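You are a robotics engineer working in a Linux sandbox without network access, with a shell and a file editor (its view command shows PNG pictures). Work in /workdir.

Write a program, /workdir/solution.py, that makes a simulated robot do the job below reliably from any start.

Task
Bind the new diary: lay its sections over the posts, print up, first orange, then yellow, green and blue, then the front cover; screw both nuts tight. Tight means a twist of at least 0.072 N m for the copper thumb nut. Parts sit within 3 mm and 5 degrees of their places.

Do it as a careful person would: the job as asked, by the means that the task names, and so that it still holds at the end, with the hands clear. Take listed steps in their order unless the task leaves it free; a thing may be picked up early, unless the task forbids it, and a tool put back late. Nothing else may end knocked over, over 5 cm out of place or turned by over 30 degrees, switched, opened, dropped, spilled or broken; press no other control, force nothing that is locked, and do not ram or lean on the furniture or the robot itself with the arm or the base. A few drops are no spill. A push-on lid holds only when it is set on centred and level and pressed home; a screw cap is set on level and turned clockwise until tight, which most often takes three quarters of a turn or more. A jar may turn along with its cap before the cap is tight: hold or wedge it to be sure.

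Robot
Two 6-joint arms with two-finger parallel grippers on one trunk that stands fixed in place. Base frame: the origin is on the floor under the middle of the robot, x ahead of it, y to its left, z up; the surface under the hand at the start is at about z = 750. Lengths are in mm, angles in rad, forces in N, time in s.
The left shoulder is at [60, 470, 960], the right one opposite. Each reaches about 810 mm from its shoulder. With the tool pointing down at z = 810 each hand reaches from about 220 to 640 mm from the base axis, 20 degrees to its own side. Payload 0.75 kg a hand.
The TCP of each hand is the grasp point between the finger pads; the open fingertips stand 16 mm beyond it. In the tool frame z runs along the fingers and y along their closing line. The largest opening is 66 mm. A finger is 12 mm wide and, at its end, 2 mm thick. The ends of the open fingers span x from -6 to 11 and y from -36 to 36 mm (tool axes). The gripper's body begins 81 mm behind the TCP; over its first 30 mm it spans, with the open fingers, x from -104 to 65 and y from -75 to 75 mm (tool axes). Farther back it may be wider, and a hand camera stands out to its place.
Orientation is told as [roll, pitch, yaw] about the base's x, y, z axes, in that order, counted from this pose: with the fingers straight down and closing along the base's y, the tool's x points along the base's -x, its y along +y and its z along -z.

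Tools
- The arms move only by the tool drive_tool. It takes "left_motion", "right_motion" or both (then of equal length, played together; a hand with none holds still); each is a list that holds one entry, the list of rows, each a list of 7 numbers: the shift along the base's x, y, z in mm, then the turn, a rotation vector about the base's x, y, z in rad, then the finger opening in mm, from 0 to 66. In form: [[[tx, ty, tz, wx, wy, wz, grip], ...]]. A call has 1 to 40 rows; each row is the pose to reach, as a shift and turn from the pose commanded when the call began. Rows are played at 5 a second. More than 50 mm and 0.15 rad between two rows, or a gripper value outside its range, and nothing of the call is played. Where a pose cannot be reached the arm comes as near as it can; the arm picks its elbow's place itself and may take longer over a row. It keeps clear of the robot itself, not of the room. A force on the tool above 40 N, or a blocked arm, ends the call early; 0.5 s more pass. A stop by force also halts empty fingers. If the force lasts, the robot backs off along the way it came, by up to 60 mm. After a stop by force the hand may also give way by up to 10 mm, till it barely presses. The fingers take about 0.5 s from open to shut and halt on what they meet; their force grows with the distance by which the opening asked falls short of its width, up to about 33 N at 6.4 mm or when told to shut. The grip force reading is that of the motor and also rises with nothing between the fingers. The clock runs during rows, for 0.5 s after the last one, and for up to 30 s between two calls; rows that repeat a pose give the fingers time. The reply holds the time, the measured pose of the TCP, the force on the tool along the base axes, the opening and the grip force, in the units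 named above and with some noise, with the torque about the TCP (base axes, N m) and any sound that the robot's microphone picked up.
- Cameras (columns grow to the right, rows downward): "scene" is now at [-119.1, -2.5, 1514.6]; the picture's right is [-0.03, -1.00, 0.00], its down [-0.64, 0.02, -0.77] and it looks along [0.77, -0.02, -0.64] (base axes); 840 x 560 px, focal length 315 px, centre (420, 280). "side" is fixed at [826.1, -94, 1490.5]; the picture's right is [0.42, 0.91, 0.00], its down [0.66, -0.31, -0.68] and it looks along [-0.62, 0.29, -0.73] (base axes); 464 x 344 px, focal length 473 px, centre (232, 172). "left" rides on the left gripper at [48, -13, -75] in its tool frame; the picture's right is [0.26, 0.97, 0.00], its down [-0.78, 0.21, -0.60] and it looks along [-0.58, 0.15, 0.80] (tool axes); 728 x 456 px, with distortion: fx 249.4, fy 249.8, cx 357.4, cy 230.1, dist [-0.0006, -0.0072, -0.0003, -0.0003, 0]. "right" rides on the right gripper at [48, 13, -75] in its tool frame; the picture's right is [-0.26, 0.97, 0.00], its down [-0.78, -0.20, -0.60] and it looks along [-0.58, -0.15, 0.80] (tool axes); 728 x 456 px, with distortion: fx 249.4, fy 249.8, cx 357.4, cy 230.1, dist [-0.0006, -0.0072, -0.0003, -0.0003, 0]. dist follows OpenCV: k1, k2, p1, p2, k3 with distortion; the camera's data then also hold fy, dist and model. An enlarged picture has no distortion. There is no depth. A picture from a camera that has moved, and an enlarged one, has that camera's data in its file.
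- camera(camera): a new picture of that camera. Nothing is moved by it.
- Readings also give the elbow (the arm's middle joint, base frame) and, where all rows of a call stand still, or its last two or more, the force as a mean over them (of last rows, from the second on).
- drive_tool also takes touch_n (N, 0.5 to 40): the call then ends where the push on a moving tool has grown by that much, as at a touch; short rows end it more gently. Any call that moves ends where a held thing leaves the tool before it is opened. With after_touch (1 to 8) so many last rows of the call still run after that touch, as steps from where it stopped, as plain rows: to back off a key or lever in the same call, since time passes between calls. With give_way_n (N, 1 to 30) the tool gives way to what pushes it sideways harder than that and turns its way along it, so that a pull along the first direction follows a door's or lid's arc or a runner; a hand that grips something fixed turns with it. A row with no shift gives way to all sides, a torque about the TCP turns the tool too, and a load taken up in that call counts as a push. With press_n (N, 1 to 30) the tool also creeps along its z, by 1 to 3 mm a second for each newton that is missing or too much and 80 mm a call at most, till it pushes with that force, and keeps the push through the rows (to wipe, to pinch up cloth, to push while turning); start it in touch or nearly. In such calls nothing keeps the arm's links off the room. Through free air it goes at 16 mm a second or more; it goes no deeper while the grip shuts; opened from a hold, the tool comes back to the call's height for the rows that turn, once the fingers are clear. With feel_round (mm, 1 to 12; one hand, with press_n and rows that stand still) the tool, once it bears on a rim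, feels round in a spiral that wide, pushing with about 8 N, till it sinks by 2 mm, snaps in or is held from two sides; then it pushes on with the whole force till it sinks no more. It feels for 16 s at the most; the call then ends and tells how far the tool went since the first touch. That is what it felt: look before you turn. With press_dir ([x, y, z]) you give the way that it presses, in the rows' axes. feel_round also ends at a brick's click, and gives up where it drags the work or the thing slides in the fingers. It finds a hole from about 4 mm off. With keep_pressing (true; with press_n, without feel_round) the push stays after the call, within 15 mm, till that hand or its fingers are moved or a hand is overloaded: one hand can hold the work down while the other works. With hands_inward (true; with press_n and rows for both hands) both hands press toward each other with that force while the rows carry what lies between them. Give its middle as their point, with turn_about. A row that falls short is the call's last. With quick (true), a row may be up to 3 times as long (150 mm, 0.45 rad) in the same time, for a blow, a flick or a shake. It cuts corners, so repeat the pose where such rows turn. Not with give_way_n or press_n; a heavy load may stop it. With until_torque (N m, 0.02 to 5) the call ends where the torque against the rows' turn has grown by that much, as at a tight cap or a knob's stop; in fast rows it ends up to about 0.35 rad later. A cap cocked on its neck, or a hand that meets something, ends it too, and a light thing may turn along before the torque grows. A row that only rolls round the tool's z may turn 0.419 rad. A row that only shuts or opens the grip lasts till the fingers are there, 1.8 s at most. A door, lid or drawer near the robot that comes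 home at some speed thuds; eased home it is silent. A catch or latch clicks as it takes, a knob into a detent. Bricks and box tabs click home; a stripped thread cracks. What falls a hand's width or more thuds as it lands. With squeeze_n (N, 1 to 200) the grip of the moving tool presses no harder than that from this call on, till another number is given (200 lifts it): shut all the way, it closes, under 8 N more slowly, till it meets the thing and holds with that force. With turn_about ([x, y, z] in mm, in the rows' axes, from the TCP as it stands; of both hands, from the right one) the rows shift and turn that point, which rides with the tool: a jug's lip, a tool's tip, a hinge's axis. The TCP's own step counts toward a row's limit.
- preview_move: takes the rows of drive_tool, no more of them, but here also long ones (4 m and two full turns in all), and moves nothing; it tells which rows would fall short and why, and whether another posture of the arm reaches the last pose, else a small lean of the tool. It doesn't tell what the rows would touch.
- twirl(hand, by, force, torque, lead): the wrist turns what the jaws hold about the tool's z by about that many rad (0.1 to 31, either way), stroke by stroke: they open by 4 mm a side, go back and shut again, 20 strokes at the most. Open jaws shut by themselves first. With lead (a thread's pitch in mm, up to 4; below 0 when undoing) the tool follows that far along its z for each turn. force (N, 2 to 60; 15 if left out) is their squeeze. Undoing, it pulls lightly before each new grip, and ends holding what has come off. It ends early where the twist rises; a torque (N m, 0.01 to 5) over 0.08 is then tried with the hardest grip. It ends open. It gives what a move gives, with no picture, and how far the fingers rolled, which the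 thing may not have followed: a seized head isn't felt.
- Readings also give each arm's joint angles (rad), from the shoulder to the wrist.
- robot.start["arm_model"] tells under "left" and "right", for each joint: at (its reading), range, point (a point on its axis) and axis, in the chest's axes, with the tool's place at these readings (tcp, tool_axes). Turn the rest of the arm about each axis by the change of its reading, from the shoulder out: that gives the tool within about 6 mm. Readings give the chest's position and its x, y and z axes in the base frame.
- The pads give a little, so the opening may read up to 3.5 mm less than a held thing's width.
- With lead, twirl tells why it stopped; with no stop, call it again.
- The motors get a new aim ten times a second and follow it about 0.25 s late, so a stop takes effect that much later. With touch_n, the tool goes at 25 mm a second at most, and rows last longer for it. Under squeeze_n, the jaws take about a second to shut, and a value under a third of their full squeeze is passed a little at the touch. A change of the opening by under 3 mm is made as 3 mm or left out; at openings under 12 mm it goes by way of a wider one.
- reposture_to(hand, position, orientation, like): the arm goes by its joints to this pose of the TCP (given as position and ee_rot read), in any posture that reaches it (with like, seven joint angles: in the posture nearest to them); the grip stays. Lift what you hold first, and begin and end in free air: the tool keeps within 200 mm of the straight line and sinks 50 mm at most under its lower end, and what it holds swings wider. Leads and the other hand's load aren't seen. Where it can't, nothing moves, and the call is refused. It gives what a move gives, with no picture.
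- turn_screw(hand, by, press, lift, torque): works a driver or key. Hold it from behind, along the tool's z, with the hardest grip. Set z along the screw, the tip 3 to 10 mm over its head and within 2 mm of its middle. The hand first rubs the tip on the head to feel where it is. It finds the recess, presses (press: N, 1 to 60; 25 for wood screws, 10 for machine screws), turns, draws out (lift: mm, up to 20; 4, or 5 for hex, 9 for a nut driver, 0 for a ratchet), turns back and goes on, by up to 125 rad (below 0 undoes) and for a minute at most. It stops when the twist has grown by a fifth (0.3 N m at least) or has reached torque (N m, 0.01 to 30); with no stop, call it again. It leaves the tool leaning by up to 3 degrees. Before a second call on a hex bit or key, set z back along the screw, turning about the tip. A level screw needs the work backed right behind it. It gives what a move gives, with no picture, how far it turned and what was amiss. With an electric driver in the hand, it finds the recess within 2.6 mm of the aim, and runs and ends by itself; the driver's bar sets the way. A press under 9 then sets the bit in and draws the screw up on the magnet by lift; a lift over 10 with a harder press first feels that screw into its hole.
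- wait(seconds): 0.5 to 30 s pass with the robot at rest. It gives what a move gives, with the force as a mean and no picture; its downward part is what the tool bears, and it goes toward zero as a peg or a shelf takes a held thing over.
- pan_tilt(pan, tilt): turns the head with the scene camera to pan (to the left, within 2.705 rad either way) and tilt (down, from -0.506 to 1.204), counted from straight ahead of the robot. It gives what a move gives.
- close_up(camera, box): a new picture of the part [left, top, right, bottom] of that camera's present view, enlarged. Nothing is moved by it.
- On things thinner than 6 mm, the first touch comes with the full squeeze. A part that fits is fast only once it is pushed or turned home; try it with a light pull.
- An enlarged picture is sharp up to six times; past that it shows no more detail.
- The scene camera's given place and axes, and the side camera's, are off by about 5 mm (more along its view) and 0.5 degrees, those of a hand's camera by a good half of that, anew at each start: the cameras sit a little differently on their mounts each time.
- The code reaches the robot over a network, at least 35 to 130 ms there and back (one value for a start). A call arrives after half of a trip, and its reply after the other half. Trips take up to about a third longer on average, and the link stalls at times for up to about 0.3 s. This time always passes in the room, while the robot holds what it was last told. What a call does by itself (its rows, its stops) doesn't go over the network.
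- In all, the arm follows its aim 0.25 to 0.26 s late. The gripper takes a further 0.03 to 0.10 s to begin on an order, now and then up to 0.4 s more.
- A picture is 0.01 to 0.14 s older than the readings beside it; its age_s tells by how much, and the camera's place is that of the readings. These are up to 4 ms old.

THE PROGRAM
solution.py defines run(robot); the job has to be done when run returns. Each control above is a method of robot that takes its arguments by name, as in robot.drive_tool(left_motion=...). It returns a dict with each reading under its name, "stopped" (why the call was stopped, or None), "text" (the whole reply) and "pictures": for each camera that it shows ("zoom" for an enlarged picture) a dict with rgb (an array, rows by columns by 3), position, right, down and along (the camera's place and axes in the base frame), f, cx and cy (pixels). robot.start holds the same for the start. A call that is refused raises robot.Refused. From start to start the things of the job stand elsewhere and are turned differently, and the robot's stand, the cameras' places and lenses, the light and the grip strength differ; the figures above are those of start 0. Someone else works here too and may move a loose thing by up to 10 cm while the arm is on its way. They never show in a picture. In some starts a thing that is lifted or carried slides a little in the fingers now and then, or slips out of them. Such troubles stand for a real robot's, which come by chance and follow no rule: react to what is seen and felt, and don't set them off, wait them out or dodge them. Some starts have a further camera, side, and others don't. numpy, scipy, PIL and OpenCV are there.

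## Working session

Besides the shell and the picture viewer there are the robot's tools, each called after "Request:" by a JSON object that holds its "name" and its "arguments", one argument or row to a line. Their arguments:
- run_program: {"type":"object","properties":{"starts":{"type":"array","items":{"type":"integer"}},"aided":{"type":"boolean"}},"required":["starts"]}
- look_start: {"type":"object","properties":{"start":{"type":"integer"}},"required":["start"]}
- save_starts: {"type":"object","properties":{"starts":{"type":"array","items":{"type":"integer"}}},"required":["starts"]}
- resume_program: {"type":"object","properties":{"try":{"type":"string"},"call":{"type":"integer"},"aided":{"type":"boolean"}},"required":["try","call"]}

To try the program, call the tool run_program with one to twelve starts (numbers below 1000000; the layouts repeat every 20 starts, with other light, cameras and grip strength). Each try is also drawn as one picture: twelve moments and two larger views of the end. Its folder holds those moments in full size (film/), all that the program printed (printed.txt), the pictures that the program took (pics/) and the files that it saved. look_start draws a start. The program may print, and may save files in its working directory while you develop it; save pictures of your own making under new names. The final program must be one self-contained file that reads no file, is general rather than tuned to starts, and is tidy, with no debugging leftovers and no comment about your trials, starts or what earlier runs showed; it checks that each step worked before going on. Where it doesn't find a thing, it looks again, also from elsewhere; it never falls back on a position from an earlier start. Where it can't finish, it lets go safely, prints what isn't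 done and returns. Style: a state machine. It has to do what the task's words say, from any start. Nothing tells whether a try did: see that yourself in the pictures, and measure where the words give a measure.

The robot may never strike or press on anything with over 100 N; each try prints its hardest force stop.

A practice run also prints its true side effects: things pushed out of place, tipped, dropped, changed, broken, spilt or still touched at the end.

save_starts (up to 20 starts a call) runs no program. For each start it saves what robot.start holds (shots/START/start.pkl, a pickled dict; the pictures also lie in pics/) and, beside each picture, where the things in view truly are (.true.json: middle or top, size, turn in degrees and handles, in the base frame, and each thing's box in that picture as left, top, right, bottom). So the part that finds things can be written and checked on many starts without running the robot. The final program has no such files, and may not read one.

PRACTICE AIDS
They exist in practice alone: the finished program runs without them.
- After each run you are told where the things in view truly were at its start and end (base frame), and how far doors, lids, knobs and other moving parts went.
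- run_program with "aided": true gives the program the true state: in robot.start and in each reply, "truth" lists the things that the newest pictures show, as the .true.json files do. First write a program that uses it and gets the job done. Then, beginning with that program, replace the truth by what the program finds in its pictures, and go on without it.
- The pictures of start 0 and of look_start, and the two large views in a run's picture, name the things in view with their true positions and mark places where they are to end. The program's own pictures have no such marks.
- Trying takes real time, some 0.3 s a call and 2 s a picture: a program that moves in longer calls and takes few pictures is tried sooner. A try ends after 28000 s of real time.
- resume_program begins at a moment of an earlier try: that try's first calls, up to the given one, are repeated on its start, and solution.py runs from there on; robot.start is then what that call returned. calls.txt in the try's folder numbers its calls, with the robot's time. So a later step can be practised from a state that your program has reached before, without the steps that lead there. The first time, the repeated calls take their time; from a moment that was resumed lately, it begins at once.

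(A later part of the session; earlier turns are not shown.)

```bash
cd /workdir && cat src/b_arm.py && cat src/x_debug.py
```

```text
class Trouble(Exception):
    """A step did not work out."""


class Arm:
    """One arm, driven to true poses: calibration, sag and joint friction are allowed for."""

    SAG = np.array([0, 3.1, 0, 2.8, 13, 7, 0]) * 1e-3          # rad per N m
    STICTION = np.array([4.2, 2.8, 0, 6.2, 1, 1, 3.5]) * 1e-3  # rad that a command leads a moving joint
    LOAD_STICTION = np.array([0, 1.5, 0, 0.1, 4, 3, 0]) * 1e-3  # and rad more for each N m
    MOST_EXTRA = np.array([12, 20, 0, 25, 40, 40, 40]) * 1e-3  # rad of further lead; this bounds a push to some newtons
    BIG = [0, 1, 3]

    def __init__(self, rig, side):
        self.rig, self.side = rig, side
        start = rig.robot.start
        chest = Pose(np.array(start["chest axes"]).T, start["chest position"])
        self.kin = Kinematics(start["arm_model"][side], chest)
        self.base, self.offsets, self.flex = Pose(), np.zeros(7), np.zeros(7)
        self.given_mount = self.mount = None
        self.grip, self.width, self.thing = 66.0, 0.0, None
        self.cargo, self.berth = np.zeros((0, 3)), None    # corners of what is held, joints that set it down
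        self.aim, self.wish, self.in_step = self.read_pose, self.joints, False
        self.push, self.extra = np.zeros(7), np.zeros(7)

    def read(self, name):
        return np.array(self.rig.reading[f"{self.side}_{name}"], float)

    @property
    def gap(self):
        return float(self.read("finger_gap"))

    @property
    def read_pose(self):
        turn = Rotation.from_euler("xyz", self.read("ee_rot")).as_matrix()
        return Pose(turn @ TOOL_DOWN, self.read("position"))

    def joints_at(self, read_pose):
        coarse = self.read("joint angles")
        fine = self.kin.inverse(read_pose, coarse, -0.1)
        return coarse if fine is None else fine

    @property
    def joints(self):
        return self.joints_at(self.read_pose)

    def true_pose(self, q, load=None):
        load = self.kin.load(q) if load is None else load
        return self.base @ self.kin.forward(q + self.offsets + self.flex * load)

    @property
    def pose(self):
        return self.true_pose(self.joints)

    @property
    def goal(self):
        return self.true_pose(self.wish)

    def solve(self, goal, seed=None, margin=0.06):
        """Joint readings at which the tool truly stands at the goal, or None."""
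        seed = self.wish if seed is None else seed
        q = self.kin.inverse(self.base.inv() @ goal, seed + self.offsets, margin)
        return None if q is None else q - self.offsets - self.flex * self.kin.load(q)

    def require(self, goal, seed=None):
        q = self.solve(goal, seed, -0.15)
        if q is None or np.abs(np.clip(q, self.kin.low, self.kin.high) - q).max() > 0.01:
            raise Trouble(f"the {self.side} arm does not reach")
        return q

    def overreach(self, pose, spare=0.0):
        """The level shift by which a tool pose lies beyond the arm's length; zero if it is within."""
        span = pose.advanced(-self.kin.hand_length).p - self.base(self.kin.shoulder)
        level = span * [1, 1, 0]
        longest = np.sqrt(max((LONGEST_STRETCH - spare) ** 2 - span[2] ** 2, 0))
        return unit(level) * max(np.linalg.norm(level) - longest, 0)

    def upright(self, goal):
        """Joints for a goal with the wrist bent downwards and the arm not fully stretched, or None."""
        if self.overreach(goal, -4).any():
            return None
        for roll in (0, -2, 2):
            q = self.solve(goal, np.array([0.8, 0.2, 0, 1.6, 0, 1.3, roll]))
            if q is not None and q[5] > 0.15:
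                return q
        return None

    def setting_out(self, *poses):
        """Upright joints at the first pose from which the arm can go on through the others, or None."""
        start = q = self.upright(poses[0])
        for pose in poses[1:]:
            q = None if q is None or self.overreach(pose, -4).any() else self.solve(pose, q)
        return None if q is None else start

    def raised(self, pose, height):
        """The pose lifted, and drawn towards the shoulder as far as the arm's length demands."""
        pose = pose.shifted(Z * height)
        return pose.shifted(-self.overreach(pose, -2))

    def command(self, q):
        """The pose to ask for so that the joints arrive at q."""
        self.push = np.clip(self.push + (q - self.wish) / 0.002, -1, 1)
        self.wish, load = q, self.kin.load(q)
        lead = (self.STICTION + self.LOAD_STICTION * np.abs(load)) * self.push - self.SAG * load + self.extra
        return self.kin.forward(np.clip(q + lead, self.kin.low, self.kin.high))

    def follow(self, path, **options):
        """Drive through the joint positions, one to a row; returns False if a rising twist ended the move."""
        for first in range(0, len(path), 40):
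            poses = [self.command(q) for q in path[first:first + 40]]
            shares = (1.0,) if len(path) > 1 else (0.3, 0.6, 0.85, 1.0)    # a sudden step would shake the arm
            rows = [[*map(float, share * self.aim.step_to(pose)), float(self.grip)]
                    for pose in poses for share in shares]
            try:
                reply = self.rig.call("drive_tool", **{f"{self.side}_motion": [rows]}, **options)
            except Trouble:
                self.lose_step()
                raise
            self.aim = poses[-1]
            if reply["stopped"]:
                self.lose_step()
                if "torque grew" in reply["stopped"]:
                    return False
                raise Trouble(f"the {self.side} arm was stopped: {reply['stopped']}")
            if "out of reach" in reply["text"]:
                self.lose_step()
        return True

    def lose_step(self):
        """After a move that ended by itself the commanded pose can only be estimated."""
        self.wish, self.push, self.extra, self.in_step = self.joints, np.zeros(7), np.zeros(7), False
        self.aim = self.command(self.wish)

    def regain_step(self):
        """In free air, an absolute command makes the commanded pose known again."""
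        if not self.in_step:
            self.aim = self.command(self.wish)
            self.rig.call("reposture_to", hand=self.side, position=self.aim.p.tolist(), like=self.wish.tolist(),
                          orientation=Rotation.from_matrix(self.aim.R @ TOOL_DOWN).as_euler("xyz").tolist())
            self.in_step = True

    def move(self, *goals, speed=15.0):
        """Straight lines through the goals; the speed is in mm a row."""
        path = [self.wish]
        for start, goal in zip([self.goal, *goals], goals):
            step = start.step_to(goal)
            count = int(max(np.linalg.norm(step[:3]), 200 * np.linalg.norm(step[3:])) / speed) + 1
            for i in range(count):
                path.append(self.require(start.stepped(step * (i + 1) / count), path[-1]))
        self.follow(path[1:])

    def lowest(self, q):
        return self.true_pose(q)(np.vstack([HAND_HULL, self.cargo]))[:, 2].min()

    def rise(self):
        """Straight up into free air, slowly at first."""
        start, lack = self.goal, FREE_AIR + 5 - self.lowest(self.wish)
        if lack > 10:
            self.extra[self.BIG] = 0
            self.move(self.raised(start, min(lack, 40)), speed=5)
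        if lack > 50:
            self.move(self.raised(start, 20 + lack / 2), self.raised(start, lack))

    def swing(self, end):
        """A free move in joint space, raised at the shoulder so that hand and cargo stay in free air."""
        if end is None:
            raise Trouble(f"the {self.side} arm does not reach")
        self.regain_step()
        self.extra[:] = 0
        path = self.wish + np.linspace(0, 1, 41)[:, None] * (end - self.wish)
        lowest = np.array([self.lowest(q) for q in path])
        lack = np.maximum(np.linspace(*np.minimum(lowest[[0, -1]], FREE_AIR), 41) - lowest, 0)
        bump = np.sin(np.linspace(0, np.pi, 41))
        radius = np.array([np.linalg.norm((self.kin.forward(q).p - self.kin.shoulder)[:2]) for q in path])
        path[:, 1] -= bump * np.max(lack[1:-1] / bump[1:-1] / np.maximum(radius[1:-1], 200))
        poses = [self.kin.forward(q) for q in path]
        steps = np.array([a.step_to(b) for a, b in zip(poses, poses[1:])])
        effort = np.max([np.linalg.norm(steps[:, :3], axis=1) / 24, np.linalg.norm(steps[:, 3:], axis=1) / 0.08,
                         np.abs(np.diff(path, axis=0)).max(1) / 0.1], axis=0)
        effort = np.r_[0, np.cumsum(effort + 1e-6)]
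        count = int(effort[-1]) + 3
        times = effort[-1] * (1 - np.cos(np.pi * np.arange(1, count + 1) / count)) / 2
        self.follow(np.stack([np.interp(times, effort, joint) for joint in path.T], axis=1))

    def take_stock(self):
        """Count on from where the joints are, leaving the command as it is."""
        q = self.joints
        self.extra, self.wish = np.clip(self.extra + self.wish - q, -self.MOST_EXTRA, self.MOST_EXTRA), q

    def nudge(self, shift, point):
        """Shift a tool point a little with the three big joints alone, which answer most evenly."""
        self.take_stock()
        tool, centres, axes = self.kin.chain(self.wish)
        change = np.zeros(7)
        change[self.BIG] = np.linalg.solve(np.cross(axes, tool(point) - centres)[self.BIG].T, shift)
        self.follow([self.wish + change])
        self.take_stock()

    def settle(self, target, point=(0, 0, 0), tolerance=0.7, weights=(1, 1, 1)):
        """Nudge until the tool point is at the target."""
        for allowed in [tolerance] * 7 + [1.5 * tolerance] * 4 + [tolerance + 1.5] * 5:
            error = target - self.pose(point)
            if np.linalg.norm(error * weights) < allowed:
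                return
            self.nudge(error * min(0.8, 3.2 / np.linalg.norm(error)), point)
        raise Trouble(f"the {self.side} hand is held back")

    def sink(self, target, point=(0, 0, 0), tolerance=0.7):
        """Lower a tool point plumb towards the target until it is there or bears on something; returns its height."""
        unanswered = 0.0
        for attempt in range(30):
            before = self.pose(point)
            error = target - before
            if error[2] > -0.5 or unanswered > 5.5 or np.linalg.norm(self.read("wrist_force")) > 29:
                break
            step = 1.6 * ramp(np.linalg.norm(error[:2]) / (tolerance + 0.02 * attempt), 1.7, 1)
            self.nudge([*np.clip(0.8 * error[:2], -2, 2), -step], point)
            sunk = max(before[2] - self.pose(point)[2], -0.5)
            unanswered = max(unanswered + step - 2 * sunk, 0)
        return self.pose(point)[2]

    def relax(self, weight=0.0):
        """Stop pushing, but for so many newtons downwards; friction keeps the joints where they are."""
        self.take_stock()
        levers = -self.kin.jacobian(self.wish)[1][2] / 1000
        self.extra[self.BIG], self.push[self.BIG] = (weight * levers * self.SAG)[self.BIG], 0
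        self.follow([self.wish])

    def roll(self, angle, speed, **options):
        """Turn the last joint alone to the angle, at so many rad a row; returns False if a twist stopped it."""
        angles = np.linspace(self.wish[6], angle, int(abs(angle - self.wish[6]) / speed) + 2)[1:]
        return self.follow([np.r_[self.wish[:6], value] for value in angles], **options)

    def twist_after(self, turn):
        """The twist that the wrist gives at the end of a short, slow clockwise turn, in N m."""
        self.roll(self.wish[6] + turn, 0.06)
        twists = [self.read("torque")[2]]
        for _ in range(3):
            self.rig.call("wait", seconds=0.5)
            twists.append(self.read("torque")[2])
        return float(np.mean(twists))

    def set_grip(self, opening):
        self.grip = opening
        self.follow([self.wish] * 3)

    @property
    def laden(self):
        return self.grip == 0 and self.gap > 0.8

    @property
    def holds(self):
        """Whether the thing last grasped sits in the fingers as it should."""
        return self.laden and self.width - 3.5 < self.gap < 1.1 * self.width + 0.7

    def confirm(self):
        if not self.holds:
            raise Trouble(f"the {self.side} hand does not hold {self.thing}")

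    def grasp(self, width, thing):
        self.width, self.thing = width, thing
        self.set_grip(0)
        if not self.holds:
            self.set_grip(0)
        self.confirm()

    def release(self, opening):
        self.cargo, self.berth = np.zeros((0, 3)), None
        self.set_grip(opening)

    def bodies(self):
        """The hand and the forearm, as things that hide others."""
        joints = self.kin.chain(self.joints)[1]
        forearm = Solid((joints[[3, 5], None] + 35 * OCTAHEDRON).reshape(-1, 3), "black", False)
        return [(hand_solids(self.gap), self.pose), ([forearm], Pose())]


# ---- development layer
import pickle, time, traceback
np.set_printoptions(precision=2,suppress=True,linewidth=170)
T0=time.time()
LOG=dict(fits=[],moves=[],notes=[]); CALLS=[0]; TRUTH={}; RIG=[None]
KNOWN=('time_s','left_','right_','chest','head pan','left joints allow','right joints allow','stops so far')
def extra(r): return [l for l in r['text'].split('\n') if not l.startswith(KNOWN)]
def _truth(r):
    if r.get('truth'):
        TRUTH['nuts']=[]
        for t in r['truth']:
            if 'nut' in t['name']: TRUTH['nuts'].append(t)
            else: TRUTH[t['name'].split()[0] if 'travel' not in t['name'] else 'x']=t
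def tr(n):
    t=TRUTH.get(n)
    return t and ([(x['centre'],x['yaw'],x['tilt']) for x in t] if n=='nuts' else (t['centre'],t['yaw'],t['tilt'],t['foot_top_z']))
_call=Rig.call
def call(self,name,**a):
    if RIG[0] is None: RIG[0]=self; _truth(self.robot.start)
    CALLS[0]+=1
    if CALLS[0]>1600 or time.time()-T0>6000: raise KeyboardInterrupt('cap')
    r=_call(self,name,**a); _truth(r)
    if name not in('close_up','camera','preview_move') and (extra(r) or r['stopped']): print('   [%d] %s:'%(CALLS[0],name),extra(r),r['stopped'])
    return r
Rig.call=call
_look=Rig.look
def look(self,points,arm=None,*a,**k):
    v=_look(self,points,arm,*a,**k); v.number=CALLS[0]; v.cast=self.casts[arm.side if arm else 'scene']
    LOG.setdefault('views',[]).append((v.number,arm and arm.side,(v.pose.R,v.pose.p),v.cast,dict(TRUTH),v.f)); return v
Rig.look=look
_fit=Fit.__init__
def _S(ss): return [(s.corners.astype('f4'),s.colour,s.traced) for s in ss]
def fit(self,views,solids,guess,prior,others=(),*a,**k):
    _fit(self,views,solids,guess,prior,others,*a,**k)
    st=traceback.extract_stack(); who=[f.name for f in st if not f.name.startswith('<') and f.name!='locate'][-2]
    LOG['fits'].append(dict(who=who,views=[(v.number,(v.pose.R,v.pose.p),v.cast) for v in views],solids=_S(solids),guess=(guess.R,guess.p),prior=prior,others=[(_S(s),(p.R,p.p)) for s,p in others],pose=(self.pose.R,self.pose.p),q=self.quality,n=self.support,a=a,k=k))
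    d=guess.step_to(self.pose)
    if who not in('find_nut','tumbled_nut') or self.quality>0.4: print('   fit%d %s %s q%.2f n%d d'%(len(LOG['fits'])-1,who,[v.number for v in views],self.quality,self.support),d[:3].round(1),np.degrees(d[3:]).round(1))
Fit.__init__=fit
_follow=Arm.follow
def follow(self,path,*a,**k):
    r=_follow(self,path,*a,**k)
    if self.in_step: LOG['moves'].append((CALLS[0],self.side,len(path),self.joints_at(self.aim),self.joints,self.wish.copy(),self.push.copy(),self.kin.load(self.wish),len(self.cargo)))
    return r
Arm.follow=follow
def _count(name):
    f=getattr(Arm,name)
    def g(self,target,point=(0,0,0),*a,**k):
        n=CALLS[0]
        try: return f(self,target,point,*a,**k)
        finally: print('   [%d] %s %s'%(CALLS[0],name,self.side),(self.pose(point)-target).round(2),'calls',CALLS[0]-n,'Fz',self.read('wrist_force')[2])
    setattr(Arm,name,g)
_count('settle'); _count('sink')
def say(a,tag=''):
    e=a.goal.step_to(a.pose)
    print('   [%d]'%CALLS[0],tag,a.side,'p',a.pose.p.round(1),'err',e[:3].round(1),np.degrees(e[3:]).round(1),'F',a.read('wrist_force'),'T',a.read('torque'),'gap',a.gap,a.read('gripper_force'))
def NOTE(*a): print('   [%d]'%CALLS[0],*a)
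def _after(cls,name,fn):
    f=getattr(cls,name)
    def g(self,*a,**k):
        r=f(self,*a,**k); fn(self,r,*a); return r
    setattr(cls,name,g)
_after(Binder,'sight_part',lambda j,r,*a:NOTE('holes',((j.cradle.inv()@r)(j.part.holes)-POSTS).ravel().round(1),np.degrees(rotvec((j.cradle.inv()@r).R)).round(1),'gap',j.right.gap,'cradle',j.cradle.p.round(1),tr(j.part.name.split()[1]) or ''))
_after(Binder,'sight_nut',lambda j,r,*a:NOTE('nut at',(a[1].p+r).round(1),tr('nuts') or ''))
_after(Binder,'find_cradle',lambda j,r,*a:NOTE('cradle',j.cradle.p.round(1),np.degrees(rotvec(j.cradle.R))[2].round(1),tr('back') or ''))
_after(Binder,'plan_pick',lambda j,r,*a:NOTE('plan',r[0].side,r[1].p.round(1),r[1].R[:,2],r[2] and r[2].p.round(1),'nuts',np.array([n.p for n in j.loose_nuts]).round(0).tolist()))
_after(Binder,'inspect_nut',lambda j,r,*a:NOTE('inspect',r and (j.place_of(r).round(0),r.R[:,2].round(2)),tr('nuts') or ''))
_after(Arm,'grasp',lambda a,r,*x:NOTE('grasp',a.side,a.gap,a.read('gripper_force')))
_after(Arm,'twist_after',lambda a,r,*x:NOTE('twist_after',x[0],round(r,3),'q6 %.2f'%a.joints[6],'gap',a.gap))
_after(Arm,'roll',lambda a,r,*x:x[1]==0.14 and NOTE('stroke',r,'q6 %.2f'%a.joints[6],a.read('torque')[2],'gap',a.gap,a.pose.p.round(1)))
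_eg=edge_grasp
def edge_grasp(arm,part,pose,ob):
    r=_eg(arm,part,pose,ob); NOTE('edge_grasp',pose.p.round(0),pose.R[:,2].round(2),tr(part.name.split()[1]) or '',r[0].side,r[1].round(1),r[2].p,r[2].R[:,2],r[2].R[2,1],r[3].R[:,2],'slant %.0f'%np.degrees(np.arctan((r[4]-16)/22))); return r
_adjust=adjust
def adjust(rig,*a):
    r=_adjust(rig,*a); NOTE('adjust',r[0].p,r[1].round(1),[np.degrees(x.offsets).round(1).tolist() for x in rig.arms]); return r
import copy, base64, zlib
def _plain(v):
    if isinstance(v,Pose): return ('Pose',v.R,v.p)
    if isinstance(v,Arm): return ('Arm',v.side)
    if isinstance(v,Part): return ('Part',PARTS.index(v))
    if isinstance(v,State): return ('State',v.name)
    if isinstance(v,View): return ('View',v.f,v.centre,v.size,_plain(v.pose))
    if isinstance(v,list): return [_plain(x) for x in v]
    if isinstance(v,dict): return {_plain(k):_plain(x) for k,x in v.items()}
    return v
def _live(v,job):
    if isinstance(v,tuple) and v and isinstance(v[0],str):
        if v[0]=='Pose': return Pose(*v[1:])
        if v[0]=='Arm': return getattr(job.rig,v[1])
        if v[0]=='Part': return PARTS[v[1]]
        if v[0]=='State': return State[v[1]]
        if v[0]=='View':
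            w=View.__new__(View); w.f,w.centre,w.size=v[1:4]; w.pose=_live(v[4],job); return w
    if isinstance(v,list): return [_live(x,job) for x in v]
    if isinstance(v,dict): return {_live(k,job):_live(x,job) for k,x in v.items()}
    return v
def _objs(job): return [job,job.rig,job.left,job.right]
def _wrap(name):
    f=getattr(Binder,name)
    def g(self):
        print('== [%d] %s t=%.0f'%(CALLS[0],name,self.rig.reading['time_s']))
        LOG.setdefault('snaps',{})[CALLS[0]]=(name,[{k:copy.deepcopy(_plain(v)) for k,v in o.__dict__.items() if k not in('rig','robot','reading','kin','arms','left','right')} for o in _objs(self)],self.rig.robot.start['arm_model'])
        return f(self)
    setattr(Binder,name,g)
for _s in State:
    if hasattr(Binder,_s.name.lower()): _wrap(_s.name.lower())
def _run(robot):
    if 'SNAP' not in globals(): return Binder(robot).run()
    n,(name,states,model)=pickle.loads(zlib.decompress(base64.b64decode(SNAP)))
    robot.start['arm_model']=model; job=Binder(robot); CALLS[0]=n
    for o,d in zip(_objs(job),states): o.__dict__.update(_live(d,job))
    if 'experiment' in globals(): return experiment(job)
    job.run(State[globals().get('FROM',name).upper()])
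def run(robot):
    try: _run(robot)
    except BaseException: print('CRASH',traceback.format_exc()[-700:])
    finally:
        pickle.dump(LOG,open('log.pkl','wb'))
        import resource; print('   memory',resource.getrusage(resource.RUSAGE_SELF).ru_maxrss//1024,'cpu %.0f real %.0f'%(time.process_time(),time.time()-T0)); print(' '*2600)
```

```bash
cd /workdir && sed -n 520,802p src/f_job.py
```

```text
        return [(book, self.cradle), ([Solid(corners_of(SORTER), "wood")], self.sorter), (TRUNK, Pose()),
                *((NUT, nut) for nut in nuts)]

    def find_nut(self):
        """Nuts stand upright, but after a setback one may have tumbled, and then it needs a close look."""
        for view in self.desk_views():
            fits = [Fit([view], NUT, resting_nut(place), spread([2, 2, 0.2], 0), self.surroundings(), spacing=2.5)
                    for place in nut_sized_blobs(view, self.table)]
            fits.sort(key=lambda fit: (-min(fit.quality, 0.7), np.linalg.norm(fit.pose.p - self.right.kin.shoulder)))
            self.loose_nuts = [fit.pose for fit in fits if fit.quality > (0.2 if self.failed else 0.45)]
            while self.loose_nuts:
                if self.failed:
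                    self.loose_nuts[0] = self.inspect_nut(self.loose_nuts[0].p)
                if self.loose_nuts[0]:
                    return State.PICK_NUT
                del self.loose_nuts[0]
        raise Trouble("no loose nut was found")

    def plan_pick(self):
        """The arm, its grasp, and where it sets the nut down again unless the right hand can take it upright."""
        nut, obstacles = self.loose_nuts[0], self.obstacles()
        place, axis = self.place_of(nut), nut.R[:, 2]
        tool = axis[2] > 0.5 and roomiest_grasp(self.right, place, 0, obstacles)
        if tool:
            return self.right, tool, None
        spots = [spot for spot in self.cradle(RELAY_SPOTS) if clearance([spot + 5 * Z], obstacles) > 32
                 and not self.right.overreach(Pose(TOOL_DOWN, spot), 12).any()
                 and roomiest_grasp(self.right, spot, 0, obstacles)]

        @cache
        def relay(arm, tilt):
            return first(roomiest_grasp(arm, spot, tilt, obstacles)
                         for spot in sorted(spots, key=lambda spot: np.linalg.norm(spot - arm.kin.shoulder)))

        for yaws, tilt, last_tilt in ways_to_pass(axis):
            for arm in (self.right, self.left):
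                tool = roomiest_grasp(arm, place, tilt, obstacles, yaws)
                if tool and relay(arm, last_tilt):
                    return arm, tool, relay(arm, last_tilt)
        raise Trouble("no hand can get at the nut")

    def descend(self, arm, tool, height, seed=None):
        """Come down from free air to the given height above a tool pose."""
        above = arm.raised(tool, FREE_AIR + 25 - tool.p[2])
        arm.swing(arm.upright(above) if seed is None else arm.solve(above, seed))
        arm.move(arm.raised(tool, (above.p[2] - tool.p[2] + height) / 2), arm.raised(tool, height), speed=10)

    def touch_down(self, arm, tool):
        """Feel for the desk with the finger tips."""
        if abs(arm.sink(tool.p - 8 * Z, tolerance=0.9) - tool.p[2]) > 6:
            raise Trouble(f"the {arm.side} hand does not come down on the desk")

    def pick_nut(self):
        arm, tool, self.relay = self.plan_pick()
        self.park(self.left if arm is self.right else self.right)
        arm.grip = NUT_OPENING
        self.descend(arm, tool, 26)
        shift = self.sight_nut(arm, self.loose_nuts[0], 4)
        nut, tool = self.loose_nuts[0].shifted(shift), tool.shifted(shift)
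        arm.move(tool.shifted(19 * Z), tool.shifted(6 * Z), speed=5)
        self.touch_down(arm, tool)
        self.held = arm.pose.inv() @ nut
        self.held = self.held.shifted(-Y * self.held(Z * NUT_HEIGHT / 2))
        arm.grasp(NUT_HEIGHT if abs(self.held.R[1, 2]) > 0.7 else NUT_WIDTH, "the nut")
        arm.berth = arm.wish
        arm.rise()
        arm.confirm()
        return State.PASS_NUT if self.relay else State.SET_NUT

    def pass_nut(self):
        """Set the nut down beside the cradle, where the right hand can take it from straight above."""
        arm = self.left if self.left.laden else self.right
        axis = (self.relay @ self.held).R[:, 2]
        lowest = (self.relay @ self.held)(corners_of(NUT))[:, 2].min()
        tool = self.relay.shifted(Z * max(self.table - lowest, 0))
        self.descend(arm, tool, 7)
        self.touch_down(arm, tool)
        place, sure = self.place_of(arm.pose @ self.held), arm.holds and axis[2] > 0.99 and not self.failed
        arm.release(NUT_OPENING)
        arm.rise()
        self.loose_nuts[0] = resting_nut(place) if sure else self.inspect_nut(place)
        return State.PICK_NUT if self.loose_nuts[0] else State.FIND_NUT

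    def stroke_start(self, height):
        """Joints that hold a nut on the present post with the wrist wound back."""
        q = self.right.upright(Pose(None, self.on_post(self.post, height)) @ nut_grasp(0))
        if q is None:
            raise Trouble("the right arm does not reach the post")
        return np.r_[q[:6], -STROKE]

    def sight_post(self):
        """Measure the present post's tip and the nut that is held above it; returns whether the tip is in view."""
        right = self.right
        tip, nut = Pose(None, self.cradle(POSTS[self.post])), right.pose @ self.held
        views, hand = [self.rig.look([tip.p, nut.p], right)], right.bodies()
        fits = (Fit(views, POST_TIP, tip, spread([doubt, doubt, 0.1], 0), hand, 2) for doubt in (2, 5))
        fit = max(fits, key=lambda fit: fit.quality - 0.02 * np.linalg.norm(fit.pose.p - tip.p))
        if fit.quality < 0.3 + 0.02 * np.linalg.norm(fit.pose.p - tip.p):
            return False
        self.put_cradle(self.cradle.shifted(fit.pose.p - tip.p))
        self.held = right.pose.inv() @ Fit(views, NUT, nut, spread([1, 0.5, 3], 0.2, axes=right.pose.R), hand, 2).pose
        return True

    def set_nut(self):
        right, q = self.right, self.stroke_start(POSTS[0, 2])
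        self.descend(right, right.true_pose(q), POST_VIEW, q)
        if not self.sight_post():
            raise Trouble("the post is not where it was expected")
        with suppress(Trouble):
            if self.feel_for_post():
                return State.RUN_DOWN
        return State.TRY_NUT

    def feel_for_post(self):
        """Press the nut lightly onto the post; it is seated when it sinks deeper than it does beside its hole."""
        right, underside, heights = self.right, self.held.p, []
        tip = self.cradle(POSTS[self.post] + 3 * Z)
        for aside in (6.5 * Y, 0 * X, 0 * X, 1.3 * X, -1.3 * X, -1.3 * Y, 1.3 * Y, 2.6 * X, -2.6 * X):
            target = tip + right.pose.R @ aside
            right.move(right.goal.shifted(target + 4 * Z - right.goal(underside)), speed=4)
            right.settle(target + 3 * Z, underside, 1.5)
            heights.append(right.sink(target - 8 * Z, underside, 0.5 if heights else 1.0))
            right.confirm()
            tip[2] = max(heights)
            if heights[-1] < tip[2] - 0.9:
                return True
            right.relax()
            right.move(right.goal.shifted(4 * Z), speed=3)
        return False

    def try_nut(self):
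        """Lift a nut that was not felt to go on; if the post does not come into view, it has caught after all."""
        right = self.right
        right.confirm()
        right.relax()
        low = right.goal
        right.move(Pose(low.R, [*low.p[:2], self.cradle(POSTS[0])[2] + self.held.p[2] + POST_VIEW]), speed=3)
        if self.sight_post():
            raise Trouble("the nut does not go onto the post")
        right.move(low, speed=3)
        right.sink(self.on_post(self.post, STACK_HEIGHT), self.held.p)
        return State.RUN_DOWN

    def grip_point(self):
        """Where the hand takes the screwed nut, with the finger tips clear of the cover."""
        return self.on_post(self.post, self.floors.get(self.post, STACK_HEIGHT + 16) + 4)

    def grip_screwed_nut(self):
        right, nut = self.right, Pose(None, self.on_post(self.post, self.screwed[self.post]))
        self.put_cradle(self.cradle.shifted(self.sight_nut(right, nut, 2.5)))
        target = self.grip_point()
        if right.pose.p[2] > target[2] + 8:
            right.move(Pose(right.goal.R, target + 16 * Z), Pose(right.goal.R, target + 3 * Z), speed=5)
        right.settle(target, tolerance=0.9, weights=(1, 1, 0.7))
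        right.grasp(NUT_WIDTH, "the nut")
        right.relax(7.0)    # the least pull would lift the book out of the cradle

    def wind_back(self):
        """Let go of the screwed nut and turn the open hand back for the next stroke."""
        right = self.right
        right.release(NUT_OPENING)
        if self.post not in self.floors:
            floor = right.sink(self.grip_point() - 9 * Z, tolerance=1.5) - self.cradle.p[2]
            self.floors[self.post] = np.clip(floor, STACK_HEIGHT + 14, STACK_HEIGHT + 19)
            right.relax()
        right.settle(self.grip_point(), tolerance=1.5, weights=(0.5, 0.5, 1))
        right.relax()
        right.roll(-STROKE, 0.4)

    def return_to_nut(self):
        q = self.stroke_start(STACK_HEIGHT)
        self.right.grip = NUT_OPENING
        self.descend(self.right, self.right.true_pose(q), 28, q)
        return State.TIGHTEN

    def count_turn(self, angle):
        self.screwed[self.post] = max(self.screwed[self.post] - PITCH * angle / (2 * np.pi), STACK_HEIGHT)

    def run_down(self):
        """Turn the nut stroke by stroke until it resists; that may slacken the other nut, which is tried again."""
        right, post, snags = self.right, self.post, 0
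        self.screwed.setdefault(post, SEAT)
        self.twists, right.berth = {}, None
        for _ in range(18):
            before = right.joints[6]
            ran_free = right.roll(STROKE, 0.14, until_torque=TIGHT * (1 + snags / 3))
            self.count_turn(right.joints[6] - before)
            if ran_free:
                self.idle_twists.append(right.read("torque")[2])
            snagged = not ran_free and self.screwed[post] > STACK_HEIGHT + PITCH / 4 and snags < 3
            if snagged:
                snags += 1
                self.floors.pop(post, None)
            self.wind_back()
            if not ran_free and not snagged:
                return State.TIGHTEN
            self.grip_screwed_nut()
        raise Trouble("the nut does not run down its post")

    def tighten(self):
        """Turn the nut on in small steps until its twist, less that of the idle wrist, is surely enough."""
        right = self.right
        self.idle_twists.append(right.twist_after(0.25))
        idle = max(self.idle_twists[-1], np.median(self.idle_twists))
        self.grip_screwed_nut()
        for turn in (0.16, *[0.08] * 6):
            twist = right.twist_after(turn) - idle
            self.count_turn(turn)
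            if twist > TIGHT + TWIST_DOUBT:
                self.twists[self.post] = twist
                right.release(NUT_OPENING)
                right.rise()
                return State.CHOOSE
        self.wind_back()
        self.grip_screwed_nut()
        return State.RUN_DOWN

    # ---- setbacks and the end

    def withdraw(self, arm):
        """Open the hand a little, draw it off whatever it is near and lift it."""
        arm.release(arm.grip or min(66.0, max(arm.gap + 10, 14.0)))
        if arm.goal.R[2, 2] > -0.9:
            with suppress(Trouble):
                arm.move(arm.goal.advanced(-40), speed=5)
        arm.rise()

    def recover(self):
        """Get the hands into free air and go on from what they hold."""
        left, right = self.left, self.right
        laying, lost_before = len(self.laid) < len(PARTS), self.lost_at is not None
        carrier = first(arm for arm in self.rig.arms if arm.berth is not None and arm.laden)
        for arm in (right, left):
            if arm is not carrier:
                self.lost_at = arm.pose @ self.held if len(arm.cargo) else self.lost_at
                self.withdraw(arm)
                self.park(arm)
        if not self.calibrated:
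            return State.SURVEY
        if carrier is left:
            left.rise()
            return State.HAND_OVER if laying else State.PASS_NUT
        self.find_cradle()
        if carrier is right and laying:
            return State.THREAD
        if carrier is right:
            attempts = self.failed.count(State.SET_NUT) + self.failed.count(State.TRY_NUT)
            if not self.relay and (not right.holds or attempts % 2 == 0):
                self.relay = right.true_pose(right.berth)
            return State.PASS_NUT if self.relay else State.SET_NUT
        looked_twice = self.failed[-2:] == [State.CHECK_PART] * 2
        if self.failed[-1] in (State.THREAD, State.LOWER, State.CHECK_PART) and not looked_twice:
            self.watch_posts()
            return State.CHECK_PART
        return State.RETRIEVE if lost_before and self.failed[-1] is State.FETCH else State.CHOOSE

    def finish(self):
        """Set down whatever is still held, clear the hands and say how the job stands."""
        for arm in (self.right, self.left):
            if arm.berth is not None:
                with suppress(Trouble):
                    arm.rise()
                    arm.swing(arm.solve(arm.raised(arm.true_pose(arm.berth), 130), arm.berth))
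                    arm.move(arm.true_pose(arm.berth).shifted(2 * Z), speed=5)
            with suppress(Trouble):
                if arm.lowest(arm.wish) < FREE_AIR - 10 or not arm.grip:
                    self.withdraw(arm)
                self.park(arm)
        if np.linalg.norm(self.slid) > 25:
            self.slide = -self.slid
            with suppress(Trouble):
                self.slide_cradle()
        undone = [f"{part.name} is not on the posts" for part in PARTS[len(self.laid):]]
        undone += [f"the {name} nut is not {'tight' if post in self.screwed else 'on its post'}"
                   for post, name in enumerate(("near", "far")) if post not in self.twists]
        if undone:
            print("Not done: " + "; ".join(undone) + ".")
        else:
            print("The diary is bound; the nuts bear {:.2f} and {:.2f} N m.".format(*self.twists.values()))


def run(robot):
    Binder(robot).run()
```

```bash
cd /workdir && cat src/d_shapes.py && cat tools/s.sh && cat tmp/t42.py && cat tmp/n25.py
```

```text
# ---------------------------------------------------------------- shapes
# Parts and cradle have x towards the head of the page, y towards the spine and z out of the print.

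def box(xs, ys, zs, colour, traced=True):
    return Solid([(x, y, z) for x in xs for y in ys for z in zs], colour, traced)


def round_solid(rings, colour, centre=(0, 0), traced=True):
    angles = np.arange(24) * np.pi / 12
    return Solid([(centre[0] + r * np.cos(a), centre[1] + r * np.sin(a), z) for r, z in rings for a in angles],
                 colour, traced)


def finger_solids(gap):
    """The fingers with a small margin."""
    levels = [(17, (-2.5, 11), (0, 3)), (-45, (-24, 28), (0, 17)), (-60, (-27, 30), (-0.5, 30)),
              (-81, (-27, 30), (-0.5, 32))]
    return [Solid([(x, side * (gap / 2 + y), z) for z, xs, ys in piece for x in xs for y in ys], "black", False)
            for side in (-1, 1) for piece in (levels[:2], levels[1:])]


def corners_of(solids):
    return np.vstack([solid.corners for solid in solids])


HAND_BODY = [box(*span, "black", False) for span in (
    ((-25, 35), (-75, 75), (-115, -81)), ((-104, -25), (-24, 24), (-135, -81)),
    ((30, 66), (-30, 30), (-100, -65)), ((-35, 35), (-45, 45), (-230, -115)))]
HAND_HULL = corners_of(HAND_BODY + finger_solids(66))


def hand_solids(gap):
    return finger_solids(gap) + HAND_BODY


TRUNK = [box((-200, 190), (-600, 600), (0, 833), "black")]
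DESK_TOP = [box((0, 900), (-900, 900), (-100, 0), "white")]

# The cradle's origin is the middle of the back cover's upper face.
CRADLE_HEIGHT = 53.0
POSTS = np.array([[-40.0, 42.5, 29.0], [40.0, 42.5, 29.0]])
CRADLE_RIM = [((-88.4, 88.4), (55.1, 67)), *(((76.6 * s, 88.4 * s), (-64.9, 55.1)) for s in (-1, 1)),
              *(((60.5 * s, 76.6 * s), (-64.9, -55.1)) for s in (-1, 1))]
CRADLE = [
    box((-70, 70), (-51, 33), (0, 0.2), "white"),
    box((-76, 76), (-54.5, 54.5), (-3, 0), "navy", False),
    *(box(xs, ys, (-53, -0.1), "brown") for xs, ys in CRADLE_RIM),
    *(box(xs, ys, (-0.1, 0), "brown top") for xs, ys in CRADLE_RIM),
    box((-76.6, 76.6), (-25, 55.1), (-53, -3), "brown", False),
    *(box((60.5 * s, 76.6 * s), (-55.1, -25), (-53, -3), "brown", False) for s in (-1, 1)),
    *(round_solid([(2.5, 0), (2.5, 28), (1.5, 29)], "copper", post[:2], False) for post in POSTS),
]

POST_TIP = [round_solid([(2.5, -6), (2.5, -1), (1.5, 0)], "copper")]

# The sorter's origin is the middle of its foot, with x along the slots and z up.
SLOTS = 38.0 * np.arange(-2, 3)
SORTER = [box((-60, 60), (-90, 90), (0, 8), "wood"),
          *(box((-60, 60), (y + 3.5 * s, y + 8.5 * s), (8, 40), "wood", False) for y in SLOTS for s in (-1, 1))]

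# A nut's origin is the middle of its underside.
NUT_WIDTH, NUT_HEIGHT, PITCH = 20.0, 11.0, 0.8
NUT = [round_solid([(9.9, 0), (9.9, 8.8), (8.2, 10.3), (2, 11)], "copper")]


class Part:
    """A section or the front cover; its origin is its middle."""

    def __init__(self, name, colour, length, width, thickness):
        self.name, self.colour, self.thickness = name, colour, thickness
        self.half = x, y, z = np.array([length, width, thickness]) / 2
        self.holes = np.array([[post[0], y - 12, -z] for post in POSTS])
        self.corners = box((-x, x), (-y, y), (-z, z), colour).corners
        if colour == "navy":
            self.solids = [box((-x, x), (-y, y), (-z, z - 0.1), "navy"), box((-x, x), (-y, y), (z - 0.1, z), "navy top")]
        else:
            self.solids = [*(box((-x, x), (-y, y), (s * z, s * (z - 0.7)), colour) for s in (-1, 1)),
                           box((-x, x), (-y, y), (0.7 - z, z - 0.7), "white")]

    def in_slot(self, y):
        return Pose(np.c_[-X, -Z, -Y], [0, y, 8 + self.half[1]])


PARTS = [*(Part(f"the {colour} section", colour, 148, 105, 5) for colour in ("orange", "yellow", "green", "blue")),
         Part("the front cover", "navy", 152, 109, 3)]
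STACK_HEIGHT = sum(part.thickness for part in PARTS)
#!/bin/sh
# s.sh RUNPREFIX : troubles and outcome of each try
for r in /workdir/runs/$1_*; do echo "## $(basename $r)"; grep -v '^ *$' $r/printed.txt | awk '/^== /{s=$2" "$3} /^[A-Z]/{print s": "$0} /drive_tool:|reposture_to:|wait:/{ if ($0 !~ /torque grew/) print s": "$0}' | grep -v "far: ...] None" | head -12 | cut -c1-${W:-170}; done
import sys,re; sys.path.insert(0,'/workdir/tools')
from show import *
from multiprocessing import Pool
def one(r):
    out=[]; log=getlog(r); cover=PARTS[-1]; seen=0
    for i,F in enumerate(log['fits']):
        if F['who']=='sight_nut' and F['guess'][1][2]>800:
            seen+=1
            if seen%4!=1: continue
            v,s,g,p,o=getfit(r,F); n=F['views'][0][0]
            J=log['snaps'][max(k for k in log['snaps'] if k<n)][1][0]; cr=Pose(*J['cradle'][1:]); post=J['post']
            nut=Pose(*F['pose']); guess=Pose(cr.R,np.r_[nut.p[:2],cr.p[2]+20])@Pose(None,-cover.holes[post])
            row=[]
            for dy in (-2,2):
                f=Fit(v,cover.solids,guess.shifted(dy*Y),spread([1,2,.1],[0,0,1],guess.p-nut.p),o+[(NUT,nut),(CRADLE,cr)],3)
                row.append('%.1f q%.1f n%d'%(f.pose(cover.holes[post])[1]-nut.p[1],f.quality,f.support))
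            out.append('/'.join(row))
    return r[-3:]+' '+' | '.join(out[:4])
with Pool(4) as P:
    for o in P.map(one,sorted(glob.glob('/workdir/runs/049_*')+glob.glob('/workdir/runs/053_*'))): print(o)

def experiment(job):
    right=job.right
    def show(tag):
        job.rig.look(right.pose(job.held.p),right,60)
        c=right.pose@job.held
        NOTE(tag,'believed',c(5.5*Z).round(1),[(t['centre'],t['tilt'],t['foot_top_z']) for t in TRUTH['nuts']],tr('front'),right.gap)
    f=Binder.feel_for_post; n=[0]
    def feel(j):
        n[0]+=1
        if n[0]>1: return f(j)
        if n[0]==0:
            t=j.cradle(POSTS[j.post])+right.pose.R@(-2.6*X)+6*Z
            right.move(right.goal.shifted(t-right.goal(j.held.p)),speed=4); return False
        r=f(j); NOTE('felt',r); show('felt'); right.roll(right.wish[6]+0.25,0.1); right.relax(); right.move(right.goal.shifted(4*Z),speed=3); return False
    Binder.feel_for_post=feel
    _after(Binder,'sight_post',lambda j,r:show('post %s'%r))
    _after(Binder,'try_nut',lambda j,r:show('tried'))
    job.run(State.SET_NUT); show('end')
```

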